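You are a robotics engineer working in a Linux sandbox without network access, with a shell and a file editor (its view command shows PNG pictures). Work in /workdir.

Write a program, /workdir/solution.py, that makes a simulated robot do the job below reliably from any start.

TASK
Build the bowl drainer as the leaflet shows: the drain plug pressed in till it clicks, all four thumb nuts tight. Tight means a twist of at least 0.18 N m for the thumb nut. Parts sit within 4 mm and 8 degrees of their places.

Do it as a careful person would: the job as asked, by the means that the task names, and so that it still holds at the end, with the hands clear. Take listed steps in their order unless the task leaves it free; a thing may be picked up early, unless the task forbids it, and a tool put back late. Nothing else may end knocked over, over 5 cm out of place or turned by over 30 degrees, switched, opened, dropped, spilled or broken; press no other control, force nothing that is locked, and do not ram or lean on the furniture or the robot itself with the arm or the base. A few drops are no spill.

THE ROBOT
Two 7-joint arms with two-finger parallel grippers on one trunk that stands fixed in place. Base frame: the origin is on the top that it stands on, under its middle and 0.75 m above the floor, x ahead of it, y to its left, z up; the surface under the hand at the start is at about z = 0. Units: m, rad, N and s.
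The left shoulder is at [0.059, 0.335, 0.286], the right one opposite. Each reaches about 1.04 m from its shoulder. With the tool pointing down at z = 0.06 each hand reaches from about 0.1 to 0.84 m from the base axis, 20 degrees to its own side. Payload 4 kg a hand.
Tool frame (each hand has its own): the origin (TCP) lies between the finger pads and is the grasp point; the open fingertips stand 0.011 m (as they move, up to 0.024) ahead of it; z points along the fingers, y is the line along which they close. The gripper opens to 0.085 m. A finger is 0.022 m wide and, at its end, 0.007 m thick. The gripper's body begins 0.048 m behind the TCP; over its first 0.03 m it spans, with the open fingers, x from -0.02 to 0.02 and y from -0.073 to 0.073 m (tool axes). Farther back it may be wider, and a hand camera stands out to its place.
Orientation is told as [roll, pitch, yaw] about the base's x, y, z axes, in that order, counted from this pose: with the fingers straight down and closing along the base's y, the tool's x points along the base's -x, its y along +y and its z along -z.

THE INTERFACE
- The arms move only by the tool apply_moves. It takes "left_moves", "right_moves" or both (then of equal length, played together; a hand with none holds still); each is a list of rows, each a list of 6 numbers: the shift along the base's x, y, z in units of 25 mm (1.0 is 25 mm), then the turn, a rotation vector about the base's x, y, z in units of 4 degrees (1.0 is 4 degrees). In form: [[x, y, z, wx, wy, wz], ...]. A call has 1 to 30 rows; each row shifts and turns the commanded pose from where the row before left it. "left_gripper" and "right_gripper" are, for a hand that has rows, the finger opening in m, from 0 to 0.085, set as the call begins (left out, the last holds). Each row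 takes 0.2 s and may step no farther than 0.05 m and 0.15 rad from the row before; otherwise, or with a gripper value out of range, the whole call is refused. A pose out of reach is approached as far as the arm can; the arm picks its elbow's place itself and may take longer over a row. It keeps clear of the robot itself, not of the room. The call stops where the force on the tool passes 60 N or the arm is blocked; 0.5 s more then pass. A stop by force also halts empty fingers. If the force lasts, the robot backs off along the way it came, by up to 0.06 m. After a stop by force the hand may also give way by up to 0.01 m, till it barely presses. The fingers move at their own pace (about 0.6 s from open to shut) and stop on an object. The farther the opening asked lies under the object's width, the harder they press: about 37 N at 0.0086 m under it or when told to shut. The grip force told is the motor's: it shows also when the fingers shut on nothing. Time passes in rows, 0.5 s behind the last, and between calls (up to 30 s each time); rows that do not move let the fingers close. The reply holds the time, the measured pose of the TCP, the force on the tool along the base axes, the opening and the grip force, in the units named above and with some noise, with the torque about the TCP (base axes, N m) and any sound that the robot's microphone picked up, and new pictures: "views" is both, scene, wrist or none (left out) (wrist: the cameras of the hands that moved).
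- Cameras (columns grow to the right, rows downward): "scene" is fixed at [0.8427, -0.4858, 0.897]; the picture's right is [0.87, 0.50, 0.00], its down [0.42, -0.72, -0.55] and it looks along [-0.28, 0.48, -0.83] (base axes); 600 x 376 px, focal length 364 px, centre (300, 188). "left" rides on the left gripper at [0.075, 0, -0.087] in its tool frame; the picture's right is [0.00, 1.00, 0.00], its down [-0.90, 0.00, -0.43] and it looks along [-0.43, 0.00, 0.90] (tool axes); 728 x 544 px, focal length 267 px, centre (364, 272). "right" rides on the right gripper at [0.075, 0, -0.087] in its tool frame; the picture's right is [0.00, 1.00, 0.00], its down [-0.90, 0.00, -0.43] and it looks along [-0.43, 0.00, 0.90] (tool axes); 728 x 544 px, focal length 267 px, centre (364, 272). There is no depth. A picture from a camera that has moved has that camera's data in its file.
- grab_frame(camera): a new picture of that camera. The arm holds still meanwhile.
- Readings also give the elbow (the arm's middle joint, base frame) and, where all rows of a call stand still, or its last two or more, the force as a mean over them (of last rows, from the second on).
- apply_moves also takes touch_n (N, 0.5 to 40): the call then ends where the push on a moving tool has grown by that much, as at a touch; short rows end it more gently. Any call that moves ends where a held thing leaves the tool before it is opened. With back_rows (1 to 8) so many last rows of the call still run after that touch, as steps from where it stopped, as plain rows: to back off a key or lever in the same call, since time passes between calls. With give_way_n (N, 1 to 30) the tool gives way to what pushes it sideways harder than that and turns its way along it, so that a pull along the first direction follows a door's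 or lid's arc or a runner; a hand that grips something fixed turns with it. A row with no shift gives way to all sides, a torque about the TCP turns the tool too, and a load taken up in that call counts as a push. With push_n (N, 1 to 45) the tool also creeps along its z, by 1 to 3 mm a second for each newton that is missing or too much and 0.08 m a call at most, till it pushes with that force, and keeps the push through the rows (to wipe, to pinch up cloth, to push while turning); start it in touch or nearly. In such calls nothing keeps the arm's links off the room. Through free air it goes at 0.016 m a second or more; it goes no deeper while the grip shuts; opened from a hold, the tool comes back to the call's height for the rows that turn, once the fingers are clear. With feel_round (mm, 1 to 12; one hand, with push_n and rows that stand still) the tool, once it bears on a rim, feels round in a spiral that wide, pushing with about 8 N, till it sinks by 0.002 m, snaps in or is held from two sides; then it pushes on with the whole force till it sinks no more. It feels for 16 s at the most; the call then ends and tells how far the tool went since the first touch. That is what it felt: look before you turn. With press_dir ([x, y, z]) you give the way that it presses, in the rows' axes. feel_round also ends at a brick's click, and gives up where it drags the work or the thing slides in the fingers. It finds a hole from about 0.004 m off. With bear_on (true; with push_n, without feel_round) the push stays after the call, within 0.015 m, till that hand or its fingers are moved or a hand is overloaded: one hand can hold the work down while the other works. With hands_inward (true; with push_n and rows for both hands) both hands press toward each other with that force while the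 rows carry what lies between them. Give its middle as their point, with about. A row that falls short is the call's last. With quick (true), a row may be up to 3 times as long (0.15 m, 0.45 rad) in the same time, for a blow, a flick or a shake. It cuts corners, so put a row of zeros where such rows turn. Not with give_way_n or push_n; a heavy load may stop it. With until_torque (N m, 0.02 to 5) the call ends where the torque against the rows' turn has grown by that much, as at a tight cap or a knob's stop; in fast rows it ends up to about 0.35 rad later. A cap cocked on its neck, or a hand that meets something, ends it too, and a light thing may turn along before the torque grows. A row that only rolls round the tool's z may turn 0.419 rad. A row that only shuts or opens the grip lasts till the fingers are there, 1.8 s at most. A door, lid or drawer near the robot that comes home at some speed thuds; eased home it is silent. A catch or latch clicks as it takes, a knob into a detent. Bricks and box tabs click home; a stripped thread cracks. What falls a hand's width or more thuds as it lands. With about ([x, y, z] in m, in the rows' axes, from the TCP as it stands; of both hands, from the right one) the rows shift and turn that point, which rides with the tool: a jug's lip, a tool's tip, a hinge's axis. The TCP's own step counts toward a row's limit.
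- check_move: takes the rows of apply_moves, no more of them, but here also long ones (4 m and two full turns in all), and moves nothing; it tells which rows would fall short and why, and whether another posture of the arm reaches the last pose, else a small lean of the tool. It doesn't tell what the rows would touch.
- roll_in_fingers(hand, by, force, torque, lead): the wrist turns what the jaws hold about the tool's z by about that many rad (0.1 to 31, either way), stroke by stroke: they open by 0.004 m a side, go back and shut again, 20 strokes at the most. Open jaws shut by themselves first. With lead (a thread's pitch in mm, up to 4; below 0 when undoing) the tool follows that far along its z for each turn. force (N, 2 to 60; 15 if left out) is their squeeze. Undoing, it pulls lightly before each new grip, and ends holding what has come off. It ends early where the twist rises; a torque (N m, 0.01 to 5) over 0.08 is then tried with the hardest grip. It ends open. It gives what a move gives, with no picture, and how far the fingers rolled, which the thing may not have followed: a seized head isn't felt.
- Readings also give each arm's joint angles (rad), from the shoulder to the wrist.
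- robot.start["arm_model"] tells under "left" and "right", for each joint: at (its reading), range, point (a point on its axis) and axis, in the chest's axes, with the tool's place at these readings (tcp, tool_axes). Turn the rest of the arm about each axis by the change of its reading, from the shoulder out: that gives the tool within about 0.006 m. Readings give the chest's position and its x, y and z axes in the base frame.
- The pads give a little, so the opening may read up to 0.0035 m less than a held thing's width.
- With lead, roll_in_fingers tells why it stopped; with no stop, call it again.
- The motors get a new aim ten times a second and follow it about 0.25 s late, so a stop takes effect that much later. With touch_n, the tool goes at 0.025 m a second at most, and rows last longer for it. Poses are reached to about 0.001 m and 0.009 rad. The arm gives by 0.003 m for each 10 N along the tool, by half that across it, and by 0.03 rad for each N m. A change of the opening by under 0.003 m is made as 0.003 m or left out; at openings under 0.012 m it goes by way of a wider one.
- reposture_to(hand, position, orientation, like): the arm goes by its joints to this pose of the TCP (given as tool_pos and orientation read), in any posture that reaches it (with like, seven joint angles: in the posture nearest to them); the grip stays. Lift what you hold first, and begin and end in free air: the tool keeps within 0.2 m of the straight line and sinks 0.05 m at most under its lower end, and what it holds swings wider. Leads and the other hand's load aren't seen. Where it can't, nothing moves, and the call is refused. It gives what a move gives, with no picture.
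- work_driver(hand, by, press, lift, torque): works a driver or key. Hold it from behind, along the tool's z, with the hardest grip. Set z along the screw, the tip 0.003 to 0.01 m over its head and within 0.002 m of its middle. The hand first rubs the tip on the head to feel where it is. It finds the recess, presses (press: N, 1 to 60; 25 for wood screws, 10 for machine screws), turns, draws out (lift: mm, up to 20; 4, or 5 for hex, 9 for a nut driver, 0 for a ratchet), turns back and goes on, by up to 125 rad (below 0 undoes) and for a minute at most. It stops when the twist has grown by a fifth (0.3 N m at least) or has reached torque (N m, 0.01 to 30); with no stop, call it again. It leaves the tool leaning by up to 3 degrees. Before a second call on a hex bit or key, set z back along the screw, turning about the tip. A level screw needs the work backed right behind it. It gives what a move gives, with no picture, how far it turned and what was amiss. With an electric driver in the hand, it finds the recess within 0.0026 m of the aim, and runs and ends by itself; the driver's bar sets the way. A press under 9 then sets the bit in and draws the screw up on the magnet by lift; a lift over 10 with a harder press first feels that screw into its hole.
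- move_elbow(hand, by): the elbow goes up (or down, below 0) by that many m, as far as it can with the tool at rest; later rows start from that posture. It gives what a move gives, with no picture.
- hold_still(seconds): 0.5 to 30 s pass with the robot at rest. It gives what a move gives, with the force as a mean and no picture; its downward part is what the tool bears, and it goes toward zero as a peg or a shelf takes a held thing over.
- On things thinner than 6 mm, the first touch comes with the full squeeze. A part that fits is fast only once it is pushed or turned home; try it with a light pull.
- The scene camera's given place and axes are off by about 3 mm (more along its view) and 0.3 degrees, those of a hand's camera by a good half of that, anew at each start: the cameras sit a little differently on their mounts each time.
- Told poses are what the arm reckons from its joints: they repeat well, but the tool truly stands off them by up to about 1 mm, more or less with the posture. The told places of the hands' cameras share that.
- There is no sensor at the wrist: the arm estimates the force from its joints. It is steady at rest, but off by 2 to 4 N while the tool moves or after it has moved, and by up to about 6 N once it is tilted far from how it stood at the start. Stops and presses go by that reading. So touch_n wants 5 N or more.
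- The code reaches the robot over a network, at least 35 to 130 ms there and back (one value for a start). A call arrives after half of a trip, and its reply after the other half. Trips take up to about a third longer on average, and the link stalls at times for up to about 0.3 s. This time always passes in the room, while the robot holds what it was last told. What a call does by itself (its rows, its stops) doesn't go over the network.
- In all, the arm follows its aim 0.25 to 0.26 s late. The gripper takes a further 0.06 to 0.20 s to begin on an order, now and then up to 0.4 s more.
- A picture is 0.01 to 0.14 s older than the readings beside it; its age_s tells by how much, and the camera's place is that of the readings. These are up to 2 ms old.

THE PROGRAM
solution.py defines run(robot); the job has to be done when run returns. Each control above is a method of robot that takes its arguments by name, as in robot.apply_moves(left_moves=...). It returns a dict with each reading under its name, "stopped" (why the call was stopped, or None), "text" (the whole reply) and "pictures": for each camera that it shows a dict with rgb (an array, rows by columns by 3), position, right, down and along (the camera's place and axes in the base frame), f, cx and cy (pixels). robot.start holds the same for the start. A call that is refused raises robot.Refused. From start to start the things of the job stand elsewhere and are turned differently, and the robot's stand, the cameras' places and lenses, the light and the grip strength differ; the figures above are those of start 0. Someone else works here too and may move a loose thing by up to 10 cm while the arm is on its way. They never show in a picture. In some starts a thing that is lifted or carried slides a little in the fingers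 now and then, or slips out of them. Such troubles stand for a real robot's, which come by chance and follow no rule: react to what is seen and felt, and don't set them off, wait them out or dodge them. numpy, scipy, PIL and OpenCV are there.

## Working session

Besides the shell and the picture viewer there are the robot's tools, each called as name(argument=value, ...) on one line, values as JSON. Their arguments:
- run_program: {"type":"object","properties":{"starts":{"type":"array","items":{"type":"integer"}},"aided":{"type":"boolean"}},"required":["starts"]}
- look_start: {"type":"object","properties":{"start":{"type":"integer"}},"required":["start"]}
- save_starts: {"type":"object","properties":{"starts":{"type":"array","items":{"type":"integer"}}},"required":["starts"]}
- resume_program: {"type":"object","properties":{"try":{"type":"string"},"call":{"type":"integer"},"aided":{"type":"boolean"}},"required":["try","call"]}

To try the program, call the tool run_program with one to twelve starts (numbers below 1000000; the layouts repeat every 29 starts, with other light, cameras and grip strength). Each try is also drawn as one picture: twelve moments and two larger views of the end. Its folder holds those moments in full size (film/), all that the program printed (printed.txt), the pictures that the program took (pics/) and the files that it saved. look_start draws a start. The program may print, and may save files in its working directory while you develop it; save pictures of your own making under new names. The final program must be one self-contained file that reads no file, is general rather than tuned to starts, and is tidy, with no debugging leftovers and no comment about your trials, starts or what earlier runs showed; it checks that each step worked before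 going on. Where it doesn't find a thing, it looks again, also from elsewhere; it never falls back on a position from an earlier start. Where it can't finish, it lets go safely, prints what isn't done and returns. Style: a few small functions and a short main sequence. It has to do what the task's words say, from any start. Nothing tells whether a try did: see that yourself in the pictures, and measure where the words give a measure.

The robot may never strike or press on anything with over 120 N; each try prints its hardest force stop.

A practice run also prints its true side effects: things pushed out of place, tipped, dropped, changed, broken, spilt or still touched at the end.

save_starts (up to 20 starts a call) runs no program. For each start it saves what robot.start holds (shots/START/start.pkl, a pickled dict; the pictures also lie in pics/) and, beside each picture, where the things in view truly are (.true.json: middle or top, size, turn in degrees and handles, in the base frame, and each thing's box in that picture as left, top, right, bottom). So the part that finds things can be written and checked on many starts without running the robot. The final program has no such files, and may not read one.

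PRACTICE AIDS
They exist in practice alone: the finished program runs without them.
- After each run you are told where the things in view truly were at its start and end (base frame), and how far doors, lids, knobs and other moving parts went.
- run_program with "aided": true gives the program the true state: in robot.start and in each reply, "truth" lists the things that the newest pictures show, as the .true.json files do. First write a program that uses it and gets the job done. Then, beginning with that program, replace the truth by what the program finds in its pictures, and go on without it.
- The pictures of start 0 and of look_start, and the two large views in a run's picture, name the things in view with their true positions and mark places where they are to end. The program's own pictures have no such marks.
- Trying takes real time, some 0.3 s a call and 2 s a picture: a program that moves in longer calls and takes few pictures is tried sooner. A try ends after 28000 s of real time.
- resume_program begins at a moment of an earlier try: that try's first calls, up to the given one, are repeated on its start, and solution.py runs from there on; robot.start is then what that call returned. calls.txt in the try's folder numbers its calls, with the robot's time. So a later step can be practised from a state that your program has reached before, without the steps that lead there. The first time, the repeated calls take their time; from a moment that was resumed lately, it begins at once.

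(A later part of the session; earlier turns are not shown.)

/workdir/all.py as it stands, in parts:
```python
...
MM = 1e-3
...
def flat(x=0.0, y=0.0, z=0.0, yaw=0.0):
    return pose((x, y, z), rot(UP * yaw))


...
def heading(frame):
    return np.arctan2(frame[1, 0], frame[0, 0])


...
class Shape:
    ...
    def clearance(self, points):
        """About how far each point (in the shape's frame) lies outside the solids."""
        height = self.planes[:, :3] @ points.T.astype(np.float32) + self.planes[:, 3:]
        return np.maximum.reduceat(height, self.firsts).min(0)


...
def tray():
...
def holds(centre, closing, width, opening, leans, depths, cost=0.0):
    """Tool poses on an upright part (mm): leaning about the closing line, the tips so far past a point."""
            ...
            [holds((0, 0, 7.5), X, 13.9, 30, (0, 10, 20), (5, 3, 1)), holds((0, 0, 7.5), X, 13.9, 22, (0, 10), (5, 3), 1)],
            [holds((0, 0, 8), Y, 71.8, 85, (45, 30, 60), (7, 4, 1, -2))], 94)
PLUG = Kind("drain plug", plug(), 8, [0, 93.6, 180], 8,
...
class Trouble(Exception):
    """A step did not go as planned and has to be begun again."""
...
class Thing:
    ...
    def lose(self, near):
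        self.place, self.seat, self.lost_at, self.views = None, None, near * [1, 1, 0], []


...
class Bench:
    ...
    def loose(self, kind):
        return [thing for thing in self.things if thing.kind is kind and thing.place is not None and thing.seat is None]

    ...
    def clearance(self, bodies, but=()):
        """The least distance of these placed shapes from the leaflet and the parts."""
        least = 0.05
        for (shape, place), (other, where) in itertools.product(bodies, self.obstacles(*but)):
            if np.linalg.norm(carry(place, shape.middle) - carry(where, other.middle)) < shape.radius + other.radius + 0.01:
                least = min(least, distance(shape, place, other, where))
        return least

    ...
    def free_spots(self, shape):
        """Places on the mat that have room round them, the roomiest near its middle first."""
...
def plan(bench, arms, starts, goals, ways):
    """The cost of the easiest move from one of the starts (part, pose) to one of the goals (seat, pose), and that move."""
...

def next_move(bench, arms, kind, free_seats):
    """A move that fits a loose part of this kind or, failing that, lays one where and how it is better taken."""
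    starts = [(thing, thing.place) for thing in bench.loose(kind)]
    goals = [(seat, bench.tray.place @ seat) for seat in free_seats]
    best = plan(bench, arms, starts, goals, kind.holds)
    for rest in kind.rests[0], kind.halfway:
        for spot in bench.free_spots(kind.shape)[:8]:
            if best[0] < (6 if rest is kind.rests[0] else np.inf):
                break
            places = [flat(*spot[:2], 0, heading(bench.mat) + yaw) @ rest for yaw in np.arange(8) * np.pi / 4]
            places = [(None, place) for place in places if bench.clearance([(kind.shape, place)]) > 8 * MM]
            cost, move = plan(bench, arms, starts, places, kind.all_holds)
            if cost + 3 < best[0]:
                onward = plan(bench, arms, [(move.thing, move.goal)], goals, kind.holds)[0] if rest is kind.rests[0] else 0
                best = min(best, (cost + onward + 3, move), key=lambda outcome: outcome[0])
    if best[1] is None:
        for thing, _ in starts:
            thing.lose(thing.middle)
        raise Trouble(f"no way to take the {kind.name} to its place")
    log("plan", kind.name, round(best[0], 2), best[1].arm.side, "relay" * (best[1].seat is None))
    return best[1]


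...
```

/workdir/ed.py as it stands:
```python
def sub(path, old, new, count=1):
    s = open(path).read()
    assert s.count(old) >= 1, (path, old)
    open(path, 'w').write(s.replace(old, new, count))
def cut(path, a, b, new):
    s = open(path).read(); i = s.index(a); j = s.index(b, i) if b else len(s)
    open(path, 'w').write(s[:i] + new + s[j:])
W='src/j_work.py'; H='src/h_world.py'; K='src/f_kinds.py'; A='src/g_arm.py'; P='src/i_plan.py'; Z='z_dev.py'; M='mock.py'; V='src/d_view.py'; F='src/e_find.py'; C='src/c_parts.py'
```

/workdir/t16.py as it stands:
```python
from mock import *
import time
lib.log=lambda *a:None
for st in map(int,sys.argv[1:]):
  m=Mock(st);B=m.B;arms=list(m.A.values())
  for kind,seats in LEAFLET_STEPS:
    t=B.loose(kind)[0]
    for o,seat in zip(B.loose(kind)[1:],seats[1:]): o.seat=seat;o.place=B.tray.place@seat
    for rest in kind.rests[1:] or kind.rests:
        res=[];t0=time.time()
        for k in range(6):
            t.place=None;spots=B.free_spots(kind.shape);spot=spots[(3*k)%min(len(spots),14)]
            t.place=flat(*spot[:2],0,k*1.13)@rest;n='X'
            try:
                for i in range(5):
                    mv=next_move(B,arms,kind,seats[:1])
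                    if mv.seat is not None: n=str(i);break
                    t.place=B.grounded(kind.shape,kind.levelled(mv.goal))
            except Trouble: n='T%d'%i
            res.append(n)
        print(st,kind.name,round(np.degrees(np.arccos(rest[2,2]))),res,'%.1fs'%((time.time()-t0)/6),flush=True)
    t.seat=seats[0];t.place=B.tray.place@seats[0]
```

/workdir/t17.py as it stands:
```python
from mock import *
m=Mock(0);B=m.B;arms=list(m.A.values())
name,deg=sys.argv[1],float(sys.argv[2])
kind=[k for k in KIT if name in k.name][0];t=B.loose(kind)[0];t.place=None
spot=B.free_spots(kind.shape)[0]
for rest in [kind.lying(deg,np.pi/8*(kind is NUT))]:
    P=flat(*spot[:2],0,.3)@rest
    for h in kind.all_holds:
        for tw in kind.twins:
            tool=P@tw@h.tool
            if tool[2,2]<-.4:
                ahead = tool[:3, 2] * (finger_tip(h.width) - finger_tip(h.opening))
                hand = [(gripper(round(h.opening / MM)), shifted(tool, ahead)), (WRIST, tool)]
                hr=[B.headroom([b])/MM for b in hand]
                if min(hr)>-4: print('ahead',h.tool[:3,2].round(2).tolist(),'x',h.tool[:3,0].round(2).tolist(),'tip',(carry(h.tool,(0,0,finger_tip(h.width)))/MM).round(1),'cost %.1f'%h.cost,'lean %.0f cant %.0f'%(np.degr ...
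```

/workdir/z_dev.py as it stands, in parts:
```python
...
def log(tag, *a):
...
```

```bash
cd /workdir; cat > e4.py <<'EOF'
from ed import *
cut(P, "def next_move(", None, '''def best_way(bench, arms, starts, goals, rests, spots):
    """The cost of bringing a part to a seat, if need be laid down on the way as in these rests, and the first move."""
    kind = starts[0][0].kind
    best = plan(bench, arms, starts, goals, kind.holds)
    for depth, rest in enumerate(rests):
        for spot, yaw in itertools.product(spots, np.arange(8 // kind.repeats if rest[2, 2] > 0.999 else 8) * np.pi / 4):
            place = flat(*spot[:2], 0, heading(bench.mat) + yaw) @ rest
            if best[0] > 7 + 7 * depth and bench.clearance([(kind.shape, place)]) > 8 * MM:
                cost, move = plan(bench, arms, starts, [(None, place)], kind.all_holds)
                if cost + 3 < best[0]:
                    onward, _ = best_way(bench, arms, [(move.thing, place)], goals, rests[:depth], spots[:3])
                    best = min(best, (cost + 3 + onward, move), key=lambda outcome: outcome[0])
    return best


def next_move(bench, arms, kind, free_seats):
    """A move that fits a loose part of this kind or, failing that, lays one where and how it is better taken."""
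    starts = [(thing, thing.place) for thing in bench.loose(kind)]
    goals = [(seat, bench.tray.place @ seat) for seat in free_seats]
    cost, move = best_way(bench, arms, starts, goals, [kind.rests[0], kind.halfway], bench.free_spots(kind.shape)[:8])
    if move is None:
        for thing, _ in starts:
            thing.lose(thing.middle)
        raise Trouble(f"no way to take the {kind.name} to its place")
    log("plan", kind.name, round(cost, 2), move.arm.side, "relay" * (move.seat is None))
    return move
''')
sub(K, "[holds((0, 0, 8), Y, 71.8, 85, (45, 30, 60), (7, 4, 1, -2))], 94)", "[holds((0, 0, 8), Y, 71.8, 85, (45, 30, 60), (1, -2, -4)), holds((0, 0, 7.3), Y, 71.8, 85, (94,), (4,))], 94)")
EOF
python3 e4.py; python3 t17.py rail 90;python3 t17.py rail 38 | grep -v "cant -\?[0-9] "; python3 t16.py 0
```

```text
ahead [-1.0, 0.0, -0.0] x [0.0, 1.0, 0.0] tip [2.5 0.  6.5] cost 0.0 lean 0 cant 0 head 9.7 110.2 strain [np.float64(0.0), np.float64(0.4)]
ahead [-1.0, 0.0, -0.0] x [0.0, -1.0, -0.0] tip [2.5 0.  6.5] cost 0.0 lean 0 cant -0 head 9.7 110.2 strain [np.float64(0.1), np.float64(0.3)]
ahead [-1.0, 0.0, -0.0] x [0.0, 1.0, 0.0] tip [  2.5 -30.    6.5] cost 1.5 lean 0 cant 0 head 9.7 110.2 strain [np.float64(0.0), np.float64(0.6)]
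ahead [-1.0, 0.0, -0.0] x [0.0, -1.0, -0.0] tip [  2.5 -30.    6.5] cost 1.5 lean 0 cant -0 head 9.7 110.2 strain [np.float64(0.1), np.float64(0.6)]
ahead [-1.0, 0.0, -0.0] x [0.0, 1.0, 0.0] tip [ 2.5 30.   6.5] cost 1.5 lean 0 cant 0 head 9.7 110.2 strain [np.float64(0.4), np.float64(0.1)]
ahead [-1.0, 0.0, -0.0] x [0.0, -1.0, -0.0] tip [ 2.5 30.   6.5] cost 1.5 lean 0 cant -0 head 9.7 110.2 strain [np.float64(0.5), np.float64(0.1)]
ahead [0.0, 0.0, -1.0] x [-0.0, 1.0, 0.0] tip [0.  0.  6.5] cost 1.0 lean 38 cant -38 head -4.0 74.6 strain [inf, inf]
ahead [0.0, 0.0, -1.0] x [-0.0, 1.0, 0.0] tip [0.  0.  6.5] cost 1.0 lean 38 cant 38 head -4.0 78.9 strain [inf, inf]
ahead [0.0, 0.0, -1.0] x [-0.0, 1.0, 0.0] tip [0.  0.  8.5] cost 1.5 lean 38 cant -38 head -2.4 76.2 strain [inf, inf]
ahead [0.0, 0.0, -1.0] x [-0.0, 1.0, 0.0] tip [0.  0.  8.5] cost 1.5 lean 38 cant 38 head -2.4 80.5 strain [inf, inf]
ahead [0.0, 0.0, -1.0] x [-0.0, 1.0, 0.0] tip [ 0.  25.   6.5] cost 2.7 lean 38 cant -38 head -4.0 74.6 strain [inf, inf]
ahead [0.0, 0.0, -1.0] x [-0.0, 1.0, 0.0] tip [ 0.  25.   6.5] cost 2.7 lean 38 cant 38 head -4.0 78.9 strain [inf, inf]
ahead [0.0, 0.0, -1.0] x [0.0, -1.0, 0.0] tip [ 0.  25.   6.5] cost 2.7 lean 38 cant 38 head -4.0 78.9 strain [inf, inf]
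ahead [0.0, 0.0, -1.0] x [0.0, -1.0, 0.0] tip [ 0.  25.   6.5] cost 2.7 lean 38 cant -38 head -4.0 74.6 strain [inf, inf]
ahead [0.0, 0.0, -1.0] x [-0.0, 1.0, 0.0] tip [ 0.  25.   8.5] cost 3.2 lean 38 cant -38 head -2.4 76.2 strain [inf, inf]
ahead [0.0, 0.0, -1.0] x [-0.0, 1.0, 0.0] tip [ 0.  25.   8.5] cost 3.2 lean 38 cant 38 head -2.4 80.5 strain [inf, inf]
ahead [0.0, 0.0, -1.0] x [0.0, -1.0, 0.0] tip [ 0.  25.   8.5] cost 3.2 lean 38 cant 38 head -2.4 80.5 strain [inf, inf]
ahead [0.0, 0.0, -1.0] x [0.0, -1.0, 0.0] tip [ 0.  25.   8.5] cost 3.2 lean 38 cant -38 head -2.4 76.2 strain [inf, inf]
ahead [0.0, -0.26, -0.97] x [0.0, 0.97, -0.26] tip [0.  0.  6.5] cost 3.2 lean 40 cant -38 head -3.7 52.5 strain [inf, inf]
ahead [0.0, -0.26, -0.97] x [0.0, 0.97, -0.26] tip [0.  0.  6.5] cost 3.2 lean 40 cant 38 head -3.7 58.5 strain [inf, inf]
ahead [0.0, -0.26, -0.97] x [0.0, -0.97, 0.26] tip [0.  0.  6.5] cost 3.2 lean 40 cant 38 head -3.7 75.7 strain [inf, inf]
ahead [0.0, -0.26, -0.97] x [0.0, -0.97, 0.26] tip [0.  0.  6.5] cost 3.2 lean 40 cant -38 head -3.7 75.7 strain [inf, inf]
ahead [0.0, -0.26, -0.97] x [0.0, 0.97, -0.26] tip [0.  0.5 8.4] cost 3.8 lean 40 cant -38 head -2.2 54.0 strain [inf, inf]
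ahead [0.0, -0.26, -0.97] x [0.0, 0.97, -0.26] tip [0.  0.5 8.4] cost 3.8 lean 40 cant 38 head -2.2 60.0 strain [inf, inf]
ahead [0.0, -0.26, -0.97] x [0.0, -0.97, 0.26] tip [0.  0.5 8.4] cost 3.8 lean 40 cant 38 head -2.2 77.3 strain [inf, inf]
ahead [0.0, -0.26, -0.97] x [0.0, -0.97, 0.26] tip [0.  0.5 8.4] cost 3.8 lean 40 cant -38 head -2.2 77.3 strain [inf, inf]
ahead [0.0, 0.0, -1.0] x [-0.0, 1.0, 0.0] tip [0.  0.  4.5] cost 2.0 lean 38 cant -38 head -3.1 73.0 strain [inf, inf]
ahead [0.0, 0.0, -1.0] x [-0.0, 1.0, 0.0] tip [0.  0.  4.5] cost 2.0 lean 38 cant 38 head -3.1 77.4 strain [inf, inf]
ahead [0.0, 0.0, -1.0] x [-0.0, 1.0, 0.0] tip [0.  0.  6.5] cost 2.5 lean 38 cant -38 head -1.5 74.6 strain [inf, inf]
ahead [0.0, 0.0, -1.0] x [-0.0, 1.0, 0.0] tip [0.  0.  6.5] cost 2.5 lean 38 cant 38 head -1.5 78.9 strain [inf, inf]
ahead [0.0, 0.0, -1.0] x [-0.0, 1.0, 0.0] tip [0.  0.  8.5] cost 3.0 lean 38 cant -38 head 0.1 76.2 strain [inf, inf]
ahead [0.0, 0.0, -1.0] x [-0.0, 1.0, 0.0] tip [0.  0.  8.5] cost 3.0 lean 38 cant 38 head 0.1 80.5 strain [inf, inf]
ahead [0.0, -0.26, -0.97] x [0.0, 0.97, -0.26] tip [ 0.  25.   6.5] cost 4.8 lean 40 cant -38 head -3.7 52.5 strain [inf, inf]
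ahead [0.0, -0.26, -0.97] x [0.0, 0.97, -0.26] tip [ 0.  25.   6.5] cost 4.8 lean 40 cant 38 head -3.7 58.5 strain [inf, inf]
ahead [0.0, -0.26, -0.97] x [0.0, -0.97, 0.26] tip [ 0.  25.   6.5] cost 6.4 lean 40 cant 38 head -3.7 75.7 strain [inf, inf]
ahead [0.0, -0.26, -0.97] x [0.0, -0.97, 0.26] tip [ 0.  25.   6.5] cost 6.4 lean 40 cant -38 head -3.7 75.7 strain [inf, inf]
ahead [0.0, -0.26, -0.97] x [0.0, 0.97, -0.26] tip [ 0.  25.5  8.4] cost 5.2 lean 40 cant -38 head -2.2 54.0 strain [inf, inf]
ahead [0.0, -0.26, -0.97] x [0.0, 0.97, -0.26] tip [ 0.  25.5  8.4] cost 5.2 lean 40 cant 38 head -2.2 60.0 strain [inf, inf]
ahead [0.0, -0.26, -0.97] x [0.0, -0.97, 0.26] tip [ 0.  25.5  8.4] cost 6.9 lean 40 cant 38 head -2.2 77.3 strain [inf, inf]
ahead [0.0, -0.26, -0.97] x [0.0, -0.97, 0.26] tip [ 0.  25.5  8.4] cost 6.9 lean 40 cant -38 head -2.2 77.3 strain [inf, inf]
ahead [0.0, 0.0, -1.0] x [-0.0, 1.0, 0.0] tip [ 0.  25.   4.5] cost 3.5 lean 38 cant -38 head -3.1 73.0 strain [inf, inf]
ahead [0.0, 0.0, -1.0] x [-0.0, 1.0, 0.0] tip [ 0.  25.   4.5] cost 3.5 lean 38 cant 38 head -3.1 77.4 strain [inf, inf]
ahead [0.0, 0.0, -1.0] x [0.0, -1.0, 0.0] tip [ 0.  25.   4.5] cost 3.5 lean 38 cant 38 head -3.1 77.4 strain [inf, inf]
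ahead [0.0, 0.0, -1.0] x [0.0, -1.0, 0.0] tip [ 0.  25.   4.5] cost 3.5 lean 38 cant -38 head -3.1 73.0 strain [inf, inf]
ahead [0.0, 0.0, -1.0] x [-0.0, 1.0, 0.0] tip [ 0.  25.   6.5] cost 4.0 lean 38 cant -38 head -1.5 74.6 strain [inf, inf]
ahead [0.0, 0.0, -1.0] x [-0.0, 1.0, 0.0] tip [ 0.  25.   6.5] cost 4.0 lean 38 cant 38 head -1.5 78.9 strain [inf, inf]
ahead [0.0, 0.0, -1.0] x [0.0, -1.0, 0.0] tip [ 0.  25.   6.5] cost 4.0 lean 38 cant 38 head -1.5 78.9 strain [inf, inf]
ahead [0.0, 0.0, -1.0] x [0.0, -1.0, 0.0] tip [ 0.  25.   6.5] cost 4.0 lean 38 cant -38 head -1.5 74.6 strain [inf, inf]
ahead [0.0, 0.0, -1.0] x [-0.0, 1.0, 0.0] tip [ 0.  25.   8.5] cost 4.5 lean 38 cant -38 head 0.1 76.2 strain [inf, inf]
ahead [0.0, 0.0, -1.0] x [-0.0, 1.0, 0.0] tip [ 0.  25.   8.5] cost 4.5 lean 38 cant 38 head 0.1 80.5 strain [inf, inf]
ahead [0.0, 0.0, -1.0] x [0.0, -1.0, 0.0] tip [ 0.  25.   8.5] cost 4.5 lean 38 cant 38 head 0.1 80.5 strain [inf, inf]
ahead [0.0, 0.0, -1.0] x [0.0, -1.0, 0.0] tip [ 0.  25.   8.5] cost 4.5 lean 38 cant -38 head 0.1 76.2 strain [inf, inf]
ahead [0.0, 0.26, -0.97] x [-0.0, 0.97, 0.26] tip [ 0.  25.   6.5] cost 4.8 lean 40 cant -38 head -3.7 75.7 strain [inf, inf]
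ahead [0.0, 0.26, -0.97] x [-0.0, 0.97, 0.26] tip [ 0.  25.   6.5] cost 4.8 lean 40 cant 38 head -3.7 75.7 strain [inf, inf]
ahead [0.0, 0.26, -0.97] x [0.0, -0.97, -0.26] tip [ 0.  25.   6.5] cost 4.8 lean 40 cant 38 head -3.7 58.5 strain [inf, inf]
ahead [0.0, 0.26, -0.97] x [0.0, -0.97, -0.26] tip [ 0.  25.   6.5] cost 4.8 lean 40 cant -38 head -3.7 52.5 strain [inf, inf]
ahead [0.0, 0.26, -0.97] x [-0.0, 0.97, 0.26] tip [ 0.  24.5  8.4] cost 5.2 lean 40 cant -38 head -2.2 77.3 strain [inf, inf]
ahead [0.0, 0.26, -0.97] x [-0.0, 0.97, 0.26] tip [ 0.  24.5  8.4] cost 5.2 lean 40 cant 38 head -2.2 77.3 strain [inf, inf]
ahead [0.0, 0.26, -0.97] x [0.0, -0.97, -0.26] tip [ 0.  24.5  8.4] cost 5.2 lean 40 cant 38 head -2.2 60.0 strain [inf, inf]
ahead [0.0, 0.26, -0.97] x [0.0, -0.97, -0.26] tip [ 0.  24.5  8.4] cost 5.2 lean 40 cant -38 head -2.2 54.0 strain [inf, inf]
ahead [-0.19, -0.34, -0.92] x [-0.07, 0.94, -0.34] tip [-0.2 -0.3  5.6] cost 3.5 lean 33 cant 27 head -3.3 59.8 strain [inf, inf]
ahead [-0.19, -0.34, -0.92] x [0.07, -0.94, 0.34] tip [-0.2 -0.3  5.6] cost 3.5 lean 33 cant -27 head -3.3 88.5 strain [inf, inf]
ahead [-0.19, -0.34, -0.92] x [-0.07, 0.94, -0.34] tip [0.2 0.3 7.4] cost 4.0 lean 33 cant 27 head -1.7 61.5 strain [inf, inf]
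ahead [-0.19, -0.34, -0.92] x [0.07, -0.94, 0.34] tip [0.2 0.3 7.4] cost 4.0 lean 33 cant -27 head -1.7 90.2 strain [inf, inf]
ahead [-0.19, -0.34, -0.92] x [-0.07, 0.94, -0.34] tip [0.4 0.7 8.3] cost 4.2 lean 33 cant 27 head -0.8 62.4 strain [inf, inf]
ahead [-0.19, -0.34, -0.92] x [0.07, -0.94, 0.34] tip [0.4 0.7 8.3] cost 4.3 lean 33 cant -27 head -0.8 91.1 strain [inf, inf]
ahead [-0.2, 0.0, -0.98] x [0.0, 1.0, 0.0] tip [-0.6  0.   3.6] cost 2.0 lean 27 cant 27 head -1.8 92.5 strain [inf, inf]
ahead [-0.2, 0.0, -0.98] x [0.0, -1.0, -0.0] tip [-0.6  0.   3.6] cost 2.0 lean 27 cant -27 head -1.8 86.5 strain [inf, inf]
ahead [-0.2, 0.0, -0.98] x [0.0, 1.0, 0.0] tip [-0.2  0.   5.5] cost 2.5 lean 27 cant 27 head -0.0 94.3 strain [inf, inf]
ahead [-0.2, 0.0, -0.98] x [0.0, -1.0, -0.0] tip [-0.2  0.   5.5] cost 2.5 lean 27 cant -27 head -0.0 88.3 strain [inf, inf]
ahead [-0.2, 0.0, -0.98] x [0.0, 1.0, 0.0] tip [0.2 0.  7.5] cost 3.0 lean 27 cant 27 head 1.8 96.1 strain [inf, inf]
ahead [-0.2, 0.0, -0.98] x [0.0, -1.0, -0.0] tip [0.2 0.  7.5] cost 3.0 lean 27 cant -27 head 1.8 90.1 strain [inf, inf]
ahead [-0.2, 0.0, -0.98] x [0.0, 1.0, 0.0] tip [0.4 0.  8.5] cost 3.2 lean 49 cant -49 head -3.9 56.5 strain [inf, inf]
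ahead [-0.2, 0.0, -0.98] x [0.0, 1.0, 0.0] tip [0.4 0.  8.5] cost 3.2 lean 27 cant 27 head 2.7 96.9 strain [inf, inf]
ahead [-0.2, 0.0, -0.98] x [0.0, -1.0, -0.0] tip [0.4 0.  8.5] cost 3.2 lean 49 cant 49 head -3.9 56.5 strain [inf, inf]
ahead [-0.2, 0.0, -0.98] x [0.0, -1.0, -0.0] tip [0.4 0.  8.5] cost 3.2 lean 27 cant -27 head 2.7 90.9 strain [inf, inf]
ahead [-0.19, 0.34, -0.92] x [0.07, 0.94, 0.34] tip [-0.2  0.3  5.6] cost 3.5 lean 33 cant 27 head -3.3 82.5 strain [np.float64(0.8), inf]
ahead [-0.19, 0.34, -0.92] x [-0.07, -0.94, -0.34] tip [-0.2  0.3  5.6] cost 3.5 lean 33 cant -27 head -3.3 53.8 strain [np.float64(0.9), inf]
ahead [-0.19, 0.34, -0.92] x [0.07, 0.94, 0.34] tip [ 0.2 -0.3  7.4] cost 4.0 lean 33 cant 27 head -1.7 84.2 strain [np.float64(0.8), inf]
ahead [-0.19, 0.34, -0.92] x [-0.07, -0.94, -0.34] tip [ 0.2 -0.3  7.4] cost 4.0 lean 33 cant -27 head -1.7 55.5 strain [np.float64(0.9), inf]
ahead [-0.19, 0.34, -0.92] x [0.07, 0.94, 0.34] tip [ 0.4 -0.7  8.3] cost 4.3 lean 33 cant 27 head -0.8 85.1 strain [np.float64(0.8), inf]
ahead [-0.19, 0.34, -0.92] x [-0.07, -0.94, -0.34] tip [ 0.4 -0.7  8.3] cost 4.2 lean 33 cant -27 head -0.8 56.4 strain [np.float64(0.9), inf]
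ahead [-0.33, -0.34, -0.88] x [-0.12, 0.94, -0.32] tip [-1.  -1.   3.9] cost 3.8 lean 26 cant 17 head -2.5 65.1 strain [inf, inf]
ahead [-0.33, -0.34, -0.88] x [0.12, -0.94, 0.32] tip [-1.  -1.   3.9] cost 3.8 lean 26 cant -17 head -2.5 97.7 strain [inf, inf]
ahead [-0.33, -0.34, -0.88] x [-0.12, 0.94, -0.32] tip [-0.3 -0.3  5.6] cost 4.3 lean 26 cant 17 head -0.7 66.9 strain [inf, inf]
ahead [-0.33, -0.34, -0.88] x [0.12, -0.94, 0.32] tip [-0.3 -0.3  5.6] cost 4.3 lean 26 cant -17 head -0.7 99.5 strain [inf, inf]
ahead [-0.33, -0.34, -0.88] x [-0.12, 0.94, -0.32] tip [0.3 0.3 7.4] cost 4.8 lean 26 cant 17 head 1.1 68.7 strain [inf, inf]
ahead [-0.33, -0.34, -0.88] x [0.12, -0.94, 0.32] tip [0.3 0.3 7.4] cost 4.8 lean 26 cant -17 head 1.1 101.3 strain [inf, inf]
ahead [-0.33, -0.34, -0.88] x [-0.12, 0.94, -0.32] tip [0.7 0.7 8.3] cost 5.0 lean 26 cant 17 head 2.0 69.6 strain [inf, inf]
ahead [-0.33, -0.34, -0.88] x [0.12, -0.94, 0.32] tip [0.7 0.7 8.3] cost 5.0 lean 26 cant -17 head 2.0 102.2 strain [inf, inf]
ahead [-0.35, 0.0, -0.94] x [0.0, 1.0, 0.0] tip [-1.1  0.   3.7] cost 2.8 lean 17 cant 17 head 0.9 95.7 strain [inf, inf]
ahead [-0.35, 0.0, -0.94] x [0.0, -1.0, -0.0] tip [-1.1  0.   3.7] cost 2.8 lean 17 cant -17 head 0.9 95.7 strain [inf, inf]
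ahead [-0.35, 0.0, -0.94] x [0.0, 1.0, 0.0] tip [-0.4  0.   5.6] cost 3.3 lean 17 cant 17 head 2.8 97.6 strain [inf, inf]
ahead [-0.35, 0.0, -0.94] x [0.0, -1.0, -0.0] tip [-0.4  0.   5.6] cost 3.3 lean 17 cant -17 head 2.8 97.6 strain [inf, inf]
ahead [-0.35, 0.0, -0.94] x [0.0, 1.0, 0.0] tip [0.4 0.  7.4] cost 3.8 lean 17 cant 17 head 4.7 99.5 strain [inf, inf]
ahead [-0.35, 0.0, -0.94] x [0.0, -1.0, -0.0] tip [0.4 0.  7.4] cost 3.8 lean 17 cant -17 head 4.7 99.5 strain [inf, inf]
ahead [-0.35, 0.0, -0.94] x [0.0, 1.0, 0.0] tip [0.7 0.  8.4] cost 4.0 lean 17 cant 17 head 5.7 100.5 strain [inf, inf]
ahead [-0.35, 0.0, -0.94] x [0.0, -1.0, -0.0] tip [0.7 0.  8.4] cost 4.0 lean 17 cant -17 head 5.7 100.5 strain [inf, inf]
ahead [-0.33, 0.34, -0.88] x [0.12, 0.94, 0.32] tip [-1.   1.   3.9] cost 3.8 lean 26 cant 17 head -2.5 91.9 strain [np.float64(0.1), inf]
ahead [-0.33, 0.34, -0.88] x [-0.12, -0.94, -0.32] tip [-1.   1.   3.9] cost 3.8 lean 26 cant -17 head -2.5 59.1 strain [np.float64(0.1), inf]
ahead [-0.33, 0.34, -0.88] x [0.12, 0.94, 0.32] tip [-0.3  0.3  5.6] cost 4.3 lean 26 cant 17 head -0.7 93.7 strain [np.float64(0.1), inf]
ahead [-0.33, 0.34, -0.88] x [-0.12, -0.94, -0.32] tip [-0.3  0.3  5.6] cost 4.3 lean 26 cant -17 head -0.7 60.9 strain [np.float64(0.1), inf]
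ahead [-0.33, 0.34, -0.88] x [0.12, 0.94, 0.32] tip [ 0.3 -0.3  7.4] cost 4.8 lean 26 cant 17 head 1.1 95.5 strain [np.float64(0.1), inf]
ahead [-0.33, 0.34, -0.88] x [-0.12, -0.94, -0.32] tip [ 0.3 -0.3  7.4] cost 4.8 lean 26 cant -17 head 1.1 62.7 strain [np.float64(0.1), inf]
ahead [-0.33, 0.34, -0.88] x [0.12, 0.94, 0.32] tip [ 0.7 -0.7  8.3] cost 5.0 lean 26 cant 17 head 2.0 96.4 strain [np.float64(0.1), inf]
ahead [-0.33, 0.34, -0.88] x [-0.12, -0.94, -0.32] tip [ 0.7 -0.7  8.3] cost 5.0 lean 26 cant -17 head 2.0 63.6 strain [np.float64(0.1), inf]
ahead [-0.19, -0.34, -0.92] x [-0.07, 0.94, -0.34] tip [ -0.2 -30.3   5.6] cost 3.5 lean 33 cant 27 head -3.3 59.8 strain [inf, inf]
ahead [-0.19, -0.34, -0.92] x [0.07, -0.94, 0.34] tip [ -0.2 -30.3   5.6] cost 3.5 lean 33 cant -27 head -3.3 88.5 strain [inf, inf]
ahead [-0.19, -0.34, -0.92] x [-0.07, 0.94, -0.34] tip [  0.2 -29.7   7.4] cost 4.0 lean 33 cant 27 head -1.7 61.5 strain [inf, inf]
ahead [-0.19, -0.34, -0.92] x [0.07, -0.94, 0.34] tip [  0.2 -29.7   7.4] cost 4.0 lean 33 cant -27 head -1.7 90.2 strain [inf, inf]
ahead [-0.19, -0.34, -0.92] x [-0.07, 0.94, -0.34] tip [  0.4 -29.3   8.3] cost 4.2 lean 33 cant 27 head -0.8 62.4 strain [inf, inf]
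ahead [-0.19, -0.34, -0.92] x [0.07, -0.94, 0.34] tip [  0.4 -29.3   8.3] cost 4.2 lean 33 cant -27 head -0.8 91.1 strain [inf, inf]
ahead [-0.2, 0.0, -0.98] x [0.0, 1.0, 0.0] tip [ -0.6 -30.    3.6] cost 2.0 lean 27 cant 27 head -1.8 86.5 strain [inf, inf]
ahead [-0.2, 0.0, -0.98] x [0.0, -1.0, -0.0] tip [ -0.6 -30.    3.6] cost 2.0 lean 27 cant -27 head -1.8 86.5 strain [inf, inf]
ahead [-0.2, 0.0, -0.98] x [0.0, 1.0, 0.0] tip [ -0.2 -30.    5.5] cost 2.5 lean 27 cant 27 head -0.0 88.3 strain [inf, inf]
ahead [-0.2, 0.0, -0.98] x [0.0, -1.0, -0.0] tip [ -0.2 -30.    5.5] cost 2.5 lean 27 cant -27 head -0.0 88.3 strain [inf, inf]
ahead [-0.2, 0.0, -0.98] x [0.0, 1.0, 0.0] tip [  0.2 -30.    7.5] cost 3.0 lean 27 cant 27 head 1.8 96.1 strain [inf, inf]
ahead [-0.2, 0.0, -0.98] x [0.0, -1.0, -0.0] tip [  0.2 -30.    7.5] cost 3.0 lean 27 cant -27 head 1.8 90.1 strain [inf, inf]
ahead [-0.2, 0.0, -0.98] x [0.0, 1.0, 0.0] tip [  0.4 -30.    8.5] cost 3.2 lean 49 cant -49 head -3.9 56.5 strain [inf, inf]
ahead [-0.2, 0.0, -0.98] x [0.0, 1.0, 0.0] tip [  0.4 -30.    8.5] cost 3.2 lean 27 cant 27 head 2.7 96.9 strain [inf, inf]
ahead [-0.2, 0.0, -0.98] x [0.0, -1.0, -0.0] tip [  0.4 -30.    8.5] cost 3.2 lean 49 cant 49 head -3.9 56.5 strain [inf, inf]
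ahead [-0.2, 0.0, -0.98] x [0.0, -1.0, -0.0] tip [  0.4 -30.    8.5] cost 3.2 lean 27 cant -27 head 2.7 90.9 strain [inf, inf]
ahead [-0.19, 0.34, -0.92] x [0.07, 0.94, 0.34] tip [ -0.2 -29.7   5.6] cost 4.6 lean 33 cant 27 head -3.3 82.5 strain [np.float64(0.3), inf]
ahead [-0.19, 0.34, -0.92] x [-0.07, -0.94, -0.34] tip [ -0.2 -29.7   5.6] cost 3.5 lean 33 cant -27 head -3.3 53.8 strain [np.float64(0.4), inf]
ahead [-0.19, 0.34, -0.92] x [0.07, 0.94, 0.34] tip [  0.2 -30.3   7.4] cost 5.1 lean 33 cant 27 head -1.7 84.2 strain [np.float64(0.3), inf]
ahead [-0.19, 0.34, -0.92] x [-0.07, -0.94, -0.34] tip [  0.2 -30.3   7.4] cost 4.0 lean 33 cant -27 head -1.7 55.5 strain [np.float64(0.4), inf]
ahead [-0.19, 0.34, -0.92] x [0.07, 0.94, 0.34] tip [  0.4 -30.7   8.3] cost 5.3 lean 33 cant 27 head -0.8 85.1 strain [np.float64(0.3), inf]
ahead [-0.19, 0.34, -0.92] x [-0.07, -0.94, -0.34] tip [  0.4 -30.7   8.3] cost 4.2 lean 33 cant -27 head -0.8 56.4 strain [np.float64(0.4), inf]
ahead [-0.33, -0.34, -0.88] x [-0.12, 0.94, -0.32] tip [ -1.  -31.    3.9] cost 3.8 lean 26 cant 17 head -2.5 65.1 strain [inf, inf]
ahead [-0.33, -0.34, -0.88] x [0.12, -0.94, 0.32] tip [ -1.  -31.    3.9] cost 3.8 lean 26 cant -17 head -2.5 97.7 strain [inf, inf]
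ahead [-0.33, -0.34, -0.88] x [-0.12, 0.94, -0.32] tip [ -0.3 -30.3   5.6] cost 4.3 lean 26 cant 17 head -0.7 66.9 strain [inf, inf]
ahead [-0.33, -0.34, -0.88] x [0.12, -0.94, 0.32] tip [ -0.3 -30.3   5.6] cost 4.3 lean 26 cant -17 head -0.7 99.5 strain [inf, inf]
ahead [-0.33, -0.34, -0.88] x [-0.12, 0.94, -0.32] tip [  0.3 -29.7   7.4] cost 4.8 lean 26 cant 17 head 1.1 68.7 strain [inf, inf]
ahead [-0.33, -0.34, -0.88] x [0.12, -0.94, 0.32] tip [  0.3 -29.7   7.4] cost 4.8 lean 26 cant -17 head 1.1 101.3 strain [inf, inf]
ahead [-0.33, -0.34, -0.88] x [-0.12, 0.94, -0.32] tip [  0.7 -29.3   8.3] cost 5.0 lean 26 cant 17 head 2.0 69.6 strain [inf, inf]
ahead [-0.33, -0.34, -0.88] x [0.12, -0.94, 0.32] tip [  0.7 -29.3   8.3] cost 5.0 lean 26 cant -17 head 2.0 102.2 strain [inf, inf]
ahead [-0.35, 0.0, -0.94] x [0.0, 1.0, 0.0] tip [ -1.1 -30.    3.7] cost 2.8 lean 17 cant 17 head 0.9 95.7 strain [np.float64(1.3), inf]
ahead [-0.35, 0.0, -0.94] x [0.0, -1.0, -0.0] tip [ -1.1 -30.    3.7] cost 2.8 lean 17 cant -17 head 0.9 95.7 strain [np.float64(1.4), inf]
ahead [-0.35, 0.0, -0.94] x [0.0, 1.0, 0.0] tip [ -0.4 -30.    5.6] cost 3.3 lean 17 cant 17 head 2.8 97.6 strain [np.float64(1.4), inf]
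ahead [-0.35, 0.0, -0.94] x [0.0, -1.0, -0.0] tip [ -0.4 -30.    5.6] cost 3.3 lean 17 cant -17 head 2.8 97.6 strain [np.float64(1.4), inf]
ahead [-0.35, 0.0, -0.94] x [0.0, 1.0, 0.0] tip [  0.4 -30.    7.4] cost 3.8 lean 17 cant 17 head 4.7 99.5 strain [np.float64(1.4), inf]
ahead [-0.35, 0.0, -0.94] x [0.0, -1.0, -0.0] tip [  0.4 -30.    7.4] cost 3.8 lean 17 cant -17 head 4.7 99.5 strain [np.float64(1.4), inf]
ahead [-0.35, 0.0, -0.94] x [0.0, 1.0, 0.0] tip [  0.7 -30.    8.4] cost 4.0 lean 17 cant 17 head 5.7 100.5 strain [np.float64(1.4), inf]
ahead [-0.35, 0.0, -0.94] x [0.0, -1.0, -0.0] tip [  0.7 -30.    8.4] cost 4.0 lean 17 cant -17 head 5.7 100.5 strain [np.float64(1.5), inf]
ahead [-0.33, 0.34, -0.88] x [0.12, 0.94, 0.32] tip [ -1.  -29.    3.9] cost 3.8 lean 26 cant 17 head -2.5 91.9 strain [np.float64(0.1), inf]
ahead [-0.33, 0.34, -0.88] x [-0.12, -0.94, -0.32] tip [ -1.  -29.    3.9] cost 3.8 lean 26 cant -17 head -2.5 59.1 strain [np.float64(0.1), inf]
ahead [-0.33, 0.34, -0.88] x [0.12, 0.94, 0.32] tip [ -0.3 -29.7   5.6] cost 4.3 lean 26 cant 17 head -0.7 93.7 strain [np.float64(0.1), inf]
ahead [-0.33, 0.34, -0.88] x [-0.12, -0.94, -0.32] tip [ -0.3 -29.7   5.6] cost 4.3 lean 26 cant -17 head -0.7 60.9 strain [np.float64(0.1), inf]
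ahead [-0.33, 0.34, -0.88] x [0.12, 0.94, 0.32] tip [  0.3 -30.3   7.4] cost 4.8 lean 26 cant 17 head 1.1 95.5 strain [np.float64(0.1), inf]
ahead [-0.33, 0.34, -0.88] x [-0.12, -0.94, -0.32] tip [  0.3 -30.3   7.4] cost 4.8 lean 26 cant -17 head 1.1 62.7 strain [np.float64(0.1), inf]
ahead [-0.33, 0.34, -0.88] x [0.12, 0.94, 0.32] tip [  0.7 -30.7   8.3] cost 5.0 lean 26 cant 17 head 2.0 96.4 strain [np.float64(0.1), inf]
ahead [-0.33, 0.34, -0.88] x [-0.12, -0.94, -0.32] tip [  0.7 -30.7   8.3] cost 5.0 lean 26 cant -17 head 2.0 63.6 strain [np.float64(0.1), inf]
ahead [-0.19, -0.34, -0.92] x [-0.07, 0.94, -0.34] tip [-0.2 29.7  5.6] cost 3.5 lean 33 cant 27 head -3.3 59.8 strain [inf, inf]
ahead [-0.19, -0.34, -0.92] x [0.07, -0.94, 0.34] tip [-0.2 29.7  5.6] cost 4.6 lean 33 cant -27 head -3.3 88.5 strain [inf, inf]
ahead [-0.19, -0.34, -0.92] x [-0.07, 0.94, -0.34] tip [ 0.2 30.3  7.4] cost 4.0 lean 33 cant 27 head -1.7 61.5 strain [inf, inf]
ahead [-0.19, -0.34, -0.92] x [0.07, -0.94, 0.34] tip [ 0.2 30.3  7.4] cost 5.1 lean 33 cant -27 head -1.7 90.2 strain [inf, inf]
ahead [-0.19, -0.34, -0.92] x [-0.07, 0.94, -0.34] tip [ 0.4 30.7  8.3] cost 4.2 lean 33 cant 27 head -0.8 62.4 strain [inf, inf]
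ahead [-0.19, -0.34, -0.92] x [0.07, -0.94, 0.34] tip [ 0.4 30.7  8.3] cost 5.3 lean 33 cant -27 head -0.8 91.1 strain [inf, inf]
ahead [-0.2, 0.0, -0.98] x [0.0, 1.0, 0.0] tip [-0.6 30.   3.6] cost 2.0 lean 27 cant 27 head -1.8 92.5 strain [inf, inf]
ahead [-0.2, 0.0, -0.98] x [0.0, -1.0, -0.0] tip [-0.6 30.   3.6] cost 2.0 lean 27 cant -27 head -1.8 86.5 strain [inf, inf]
ahead [-0.2, 0.0, -0.98] x [0.0, 1.0, 0.0] tip [-0.2 30.   5.5] cost 2.5 lean 27 cant 27 head -0.0 94.3 strain [inf, inf]
ahead [-0.2, 0.0, -0.98] x [0.0, -1.0, -0.0] tip [-0.2 30.   5.5] cost 2.5 lean 27 cant -27 head -0.0 88.3 strain [inf, inf]
ahead [-0.2, 0.0, -0.98] x [0.0, 1.0, 0.0] tip [ 0.2 30.   7.5] cost 3.0 lean 27 cant 27 head 1.8 96.1 strain [inf, inf]
ahead [-0.2, 0.0, -0.98] x [0.0, -1.0, -0.0] tip [ 0.2 30.   7.5] cost 3.0 lean 27 cant -27 head 1.8 90.1 strain [inf, inf]
ahead [-0.2, 0.0, -0.98] x [0.0, 1.0, 0.0] tip [ 0.4 30.   8.5] cost 3.2 lean 49 cant -49 head -3.9 56.5 strain [inf, inf]
ahead [-0.2, 0.0, -0.98] x [0.0, 1.0, 0.0] tip [ 0.4 30.   8.5] cost 3.2 lean 27 cant 27 head 2.7 96.9 strain [inf, inf]
ahead [-0.2, 0.0, -0.98] x [0.0, -1.0, -0.0] tip [ 0.4 30.   8.5] cost 3.2 lean 49 cant 49 head -3.9 56.5 strain [inf, inf]
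ahead [-0.2, 0.0, -0.98] x [0.0, -1.0, -0.0] tip [ 0.4 30.   8.5] cost 3.2 lean 27 cant -27 head 2.7 90.9 strain [inf, inf]
ahead [-0.19, 0.34, -0.92] x [0.07, 0.94, 0.34] tip [-0.2 30.3  5.6] cost 3.5 lean 33 cant 27 head -3.3 82.5 strain [np.float64(1.3), inf]
ahead [-0.19, 0.34, -0.92] x [-0.07, -0.94, -0.34] tip [-0.2 30.3  5.6] cost 3.5 lean 33 cant -27 head -3.3 53.8 strain [np.float64(1.4), inf]
ahead [-0.19, 0.34, -0.92] x [0.07, 0.94, 0.34] tip [ 0.2 29.7  7.4] cost 4.0 lean 33 cant 27 head -1.7 84.2 strain [np.float64(1.4), inf]
ahead [-0.19, 0.34, -0.92] x [-0.07, -0.94, -0.34] tip [ 0.2 29.7  7.4] cost 4.0 lean 33 cant -27 head -1.7 55.5 strain [np.float64(1.4), inf]
ahead [-0.19, 0.34, -0.92] x [0.07, 0.94, 0.34] tip [ 0.4 29.3  8.3] cost 4.2 lean 33 cant 27 head -0.8 85.1 strain [np.float64(1.4), inf]
ahead [-0.19, 0.34, -0.92] x [-0.07, -0.94, -0.34] tip [ 0.4 29.3  8.3] cost 4.2 lean 33 cant -27 head -0.8 56.4 strain [np.float64(1.4), inf]
ahead [-0.33, -0.34, -0.88] x [-0.12, 0.94, -0.32] tip [-1.  29.   3.9] cost 3.8 lean 26 cant 17 head -2.5 65.1 strain [inf, inf]
ahead [-0.33, -0.34, -0.88] x [0.12, -0.94, 0.32] tip [-1.  29.   3.9] cost 3.8 lean 26 cant -17 head -2.5 97.7 strain [inf, inf]
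ahead [-0.33, -0.34, -0.88] x [-0.12, 0.94, -0.32] tip [-0.3 29.7  5.6] cost 4.3 lean 26 cant 17 head -0.7 66.9 strain [inf, inf]
ahead [-0.33, -0.34, -0.88] x [0.12, -0.94, 0.32] tip [-0.3 29.7  5.6] cost 4.3 lean 26 cant -17 head -0.7 99.5 strain [inf, inf]
ahead [-0.33, -0.34, -0.88] x [-0.12, 0.94, -0.32] tip [ 0.3 30.3  7.4] cost 4.8 lean 26 cant 17 head 1.1 68.7 strain [inf, inf]
ahead [-0.33, -0.34, -0.88] x [0.12, -0.94, 0.32] tip [ 0.3 30.3  7.4] cost 4.8 lean 26 cant -17 head 1.1 101.5 strain [inf, inf]
ahead [-0.33, -0.34, -0.88] x [-0.12, 0.94, -0.32] tip [ 0.7 30.7  8.3] cost 5.0 lean 26 cant 17 head 2.0 69.6 strain [inf, inf]
ahead [-0.33, -0.34, -0.88] x [0.12, -0.94, 0.32] tip [ 0.7 30.7  8.3] cost 5.0 lean 26 cant -17 head 2.0 102.4 strain [inf, inf]
ahead [-0.35, 0.0, -0.94] x [0.0, 1.0, 0.0] tip [-1.1 30.   3.7] cost 2.8 lean 17 cant 17 head 0.9 101.7 strain [inf, inf]
ahead [-0.35, 0.0, -0.94] x [0.0, -1.0, -0.0] tip [-1.1 30.   3.7] cost 2.8 lean 17 cant -17 head 0.9 95.7 strain [inf, inf]
ahead [-0.35, 0.0, -0.94] x [0.0, 1.0, 0.0] tip [-0.4 30.   5.6] cost 3.3 lean 17 cant 17 head 2.8 103.6 strain [inf, inf]
ahead [-0.35, 0.0, -0.94] x [0.0, -1.0, -0.0] tip [-0.4 30.   5.6] cost 3.3 lean 17 cant -17 head 2.8 97.6 strain [inf, inf]
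ahead [-0.35, 0.0, -0.94] x [0.0, 1.0, 0.0] tip [ 0.4 30.   7.4] cost 3.8 lean 17 cant 17 head 4.7 105.5 strain [inf, inf]
ahead [-0.35, 0.0, -0.94] x [0.0, -1.0, -0.0] tip [ 0.4 30.   7.4] cost 3.8 lean 17 cant -17 head 4.7 99.5 strain [inf, inf]
ahead [-0.35, 0.0, -0.94] x [0.0, 1.0, 0.0] tip [ 0.7 30.   8.4] cost 4.0 lean 17 cant 17 head 5.7 106.5 strain [inf, inf]
ahead [-0.35, 0.0, -0.94] x [0.0, -1.0, -0.0] tip [ 0.7 30.   8.4] cost 4.0 lean 17 cant -17 head 5.7 100.5 strain [inf, inf]
ahead [-0.33, 0.34, -0.88] x [0.12, 0.94, 0.32] tip [-1.  31.   3.9] cost 3.8 lean 26 cant 17 head -2.5 91.9 strain [np.float64(0.1), inf]
ahead [-0.33, 0.34, -0.88] x [-0.12, -0.94, -0.32] tip [-1.  31.   3.9] cost 3.8 lean 26 cant -17 head -2.5 59.1 strain [np.float64(0.1), inf]
ahead [-0.33, 0.34, -0.88] x [0.12, 0.94, 0.32] tip [-0.3 30.3  5.6] cost 4.3 lean 26 cant 17 head -0.7 93.7 strain [np.float64(0.1), inf]
ahead [-0.33, 0.34, -0.88] x [-0.12, -0.94, -0.32] tip [-0.3 30.3  5.6] cost 4.3 lean 26 cant -17 head -0.7 60.9 strain [np.float64(0.1), inf]
ahead [-0.33, 0.34, -0.88] x [0.12, 0.94, 0.32] tip [ 0.3 29.7  7.4] cost 4.8 lean 26 cant 17 head 1.1 95.5 strain [np.float64(0.1), inf]
ahead [-0.33, 0.34, -0.88] x [-0.12, -0.94, -0.32] tip [ 0.3 29.7  7.4] cost 4.8 lean 26 cant -17 head 1.1 62.7 strain [np.float64(0.1), inf]
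ahead [-0.33, 0.34, -0.88] x [0.12, 0.94, 0.32] tip [ 0.7 29.3  8.3] cost 5.0 lean 26 cant 17 head 2.0 96.4 strain [np.float64(0.1), inf]
ahead [-0.33, 0.34, -0.88] x [-0.12, -0.94, -0.32] tip [ 0.7 29.3  8.3] cost 5.0 lean 26 cant -17 head 2.0 63.6 strain [np.float64(0.1), inf]
ahead [-1.0, 0.0, -0.0] x [0.0, 1.0, 0.0] tip [2.5 0.  6.5] cost 0.0 lean 52 cant -52 head -3.9 45.4 strain [np.float64(0.0), np.float64(0.1)]
ahead [-1.0, 0.0, -0.0] x [0.0, -1.0, -0.0] tip [2.5 0.  6.5] cost 0.0 lean 52 cant 52 head -3.9 45.4 strain [np.float64(0.1), np.float64(0.1)]
ahead [-1.0, 0.0, -0.0] x [0.0, 1.0, 0.0] tip [  2.5 -30.    6.5] cost 1.5 lean 52 cant -52 head -3.9 45.4 strain [np.float64(0.1), np.float64(0.1)]
ahead [-1.0, 0.0, -0.0] x [0.0, -1.0, -0.0] tip [  2.5 -30.    6.5] cost 1.5 lean 52 cant 52 head -3.9 45.4 strain [np.float64(0.1), np.float64(0.1)]
ahead [-1.0, 0.0, -0.0] x [0.0, 1.0, 0.0] tip [ 2.5 30.   6.5] cost 1.5 lean 52 cant -52 head -3.9 45.4 strain [np.float64(0.4), np.float64(0.1)]
ahead [-1.0, 0.0, -0.0] x [0.0, -1.0, -0.0] tip [ 2.5 30.   6.5] cost 1.5 lean 52 cant 52 head -3.9 45.4 strain [np.float64(0.5), np.float64(0.1)]
0 wire hoop 94 ['2', '1', 'T0', '1', '1', '2'] 2.9s
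0 drain plug 94 ['1', '0', '1', '1', '0', '2'] 3.4s
0 drain plug 180 ['1', '1', '1', '1', '1', '1'] 0.5s
0 spoon holder 90 ['0', '0', '1', '1', '0', '0'] 0.4s
0 spoon holder 180 ['1', '1', '1', '1', '1', '1'] 0.1s
0 cross divider 90 ['1', '1', '1', '1', '1', '1'] 0.2s
0 rack leg 90 ['1', '0', '1', '0', '1', '1'] 1.0s
0 wire shelf 0 ['0', '0', '0', '0', '0', '0'] 0.3s
0 side rail 90 ['T0', 'T0', 'T0', 'T0', 'T0', 'T0'] 1.9s
0 thumb nut 40 ['1', '0', '0', '0', '1', '1'] 0.6s
0 thumb nut 90 ['2', '1', '1', '1', '1', '1'] 2.2s
0 thumb nut 180 ['2', '2', '2', '2', '2', '2'] 1.1s
```

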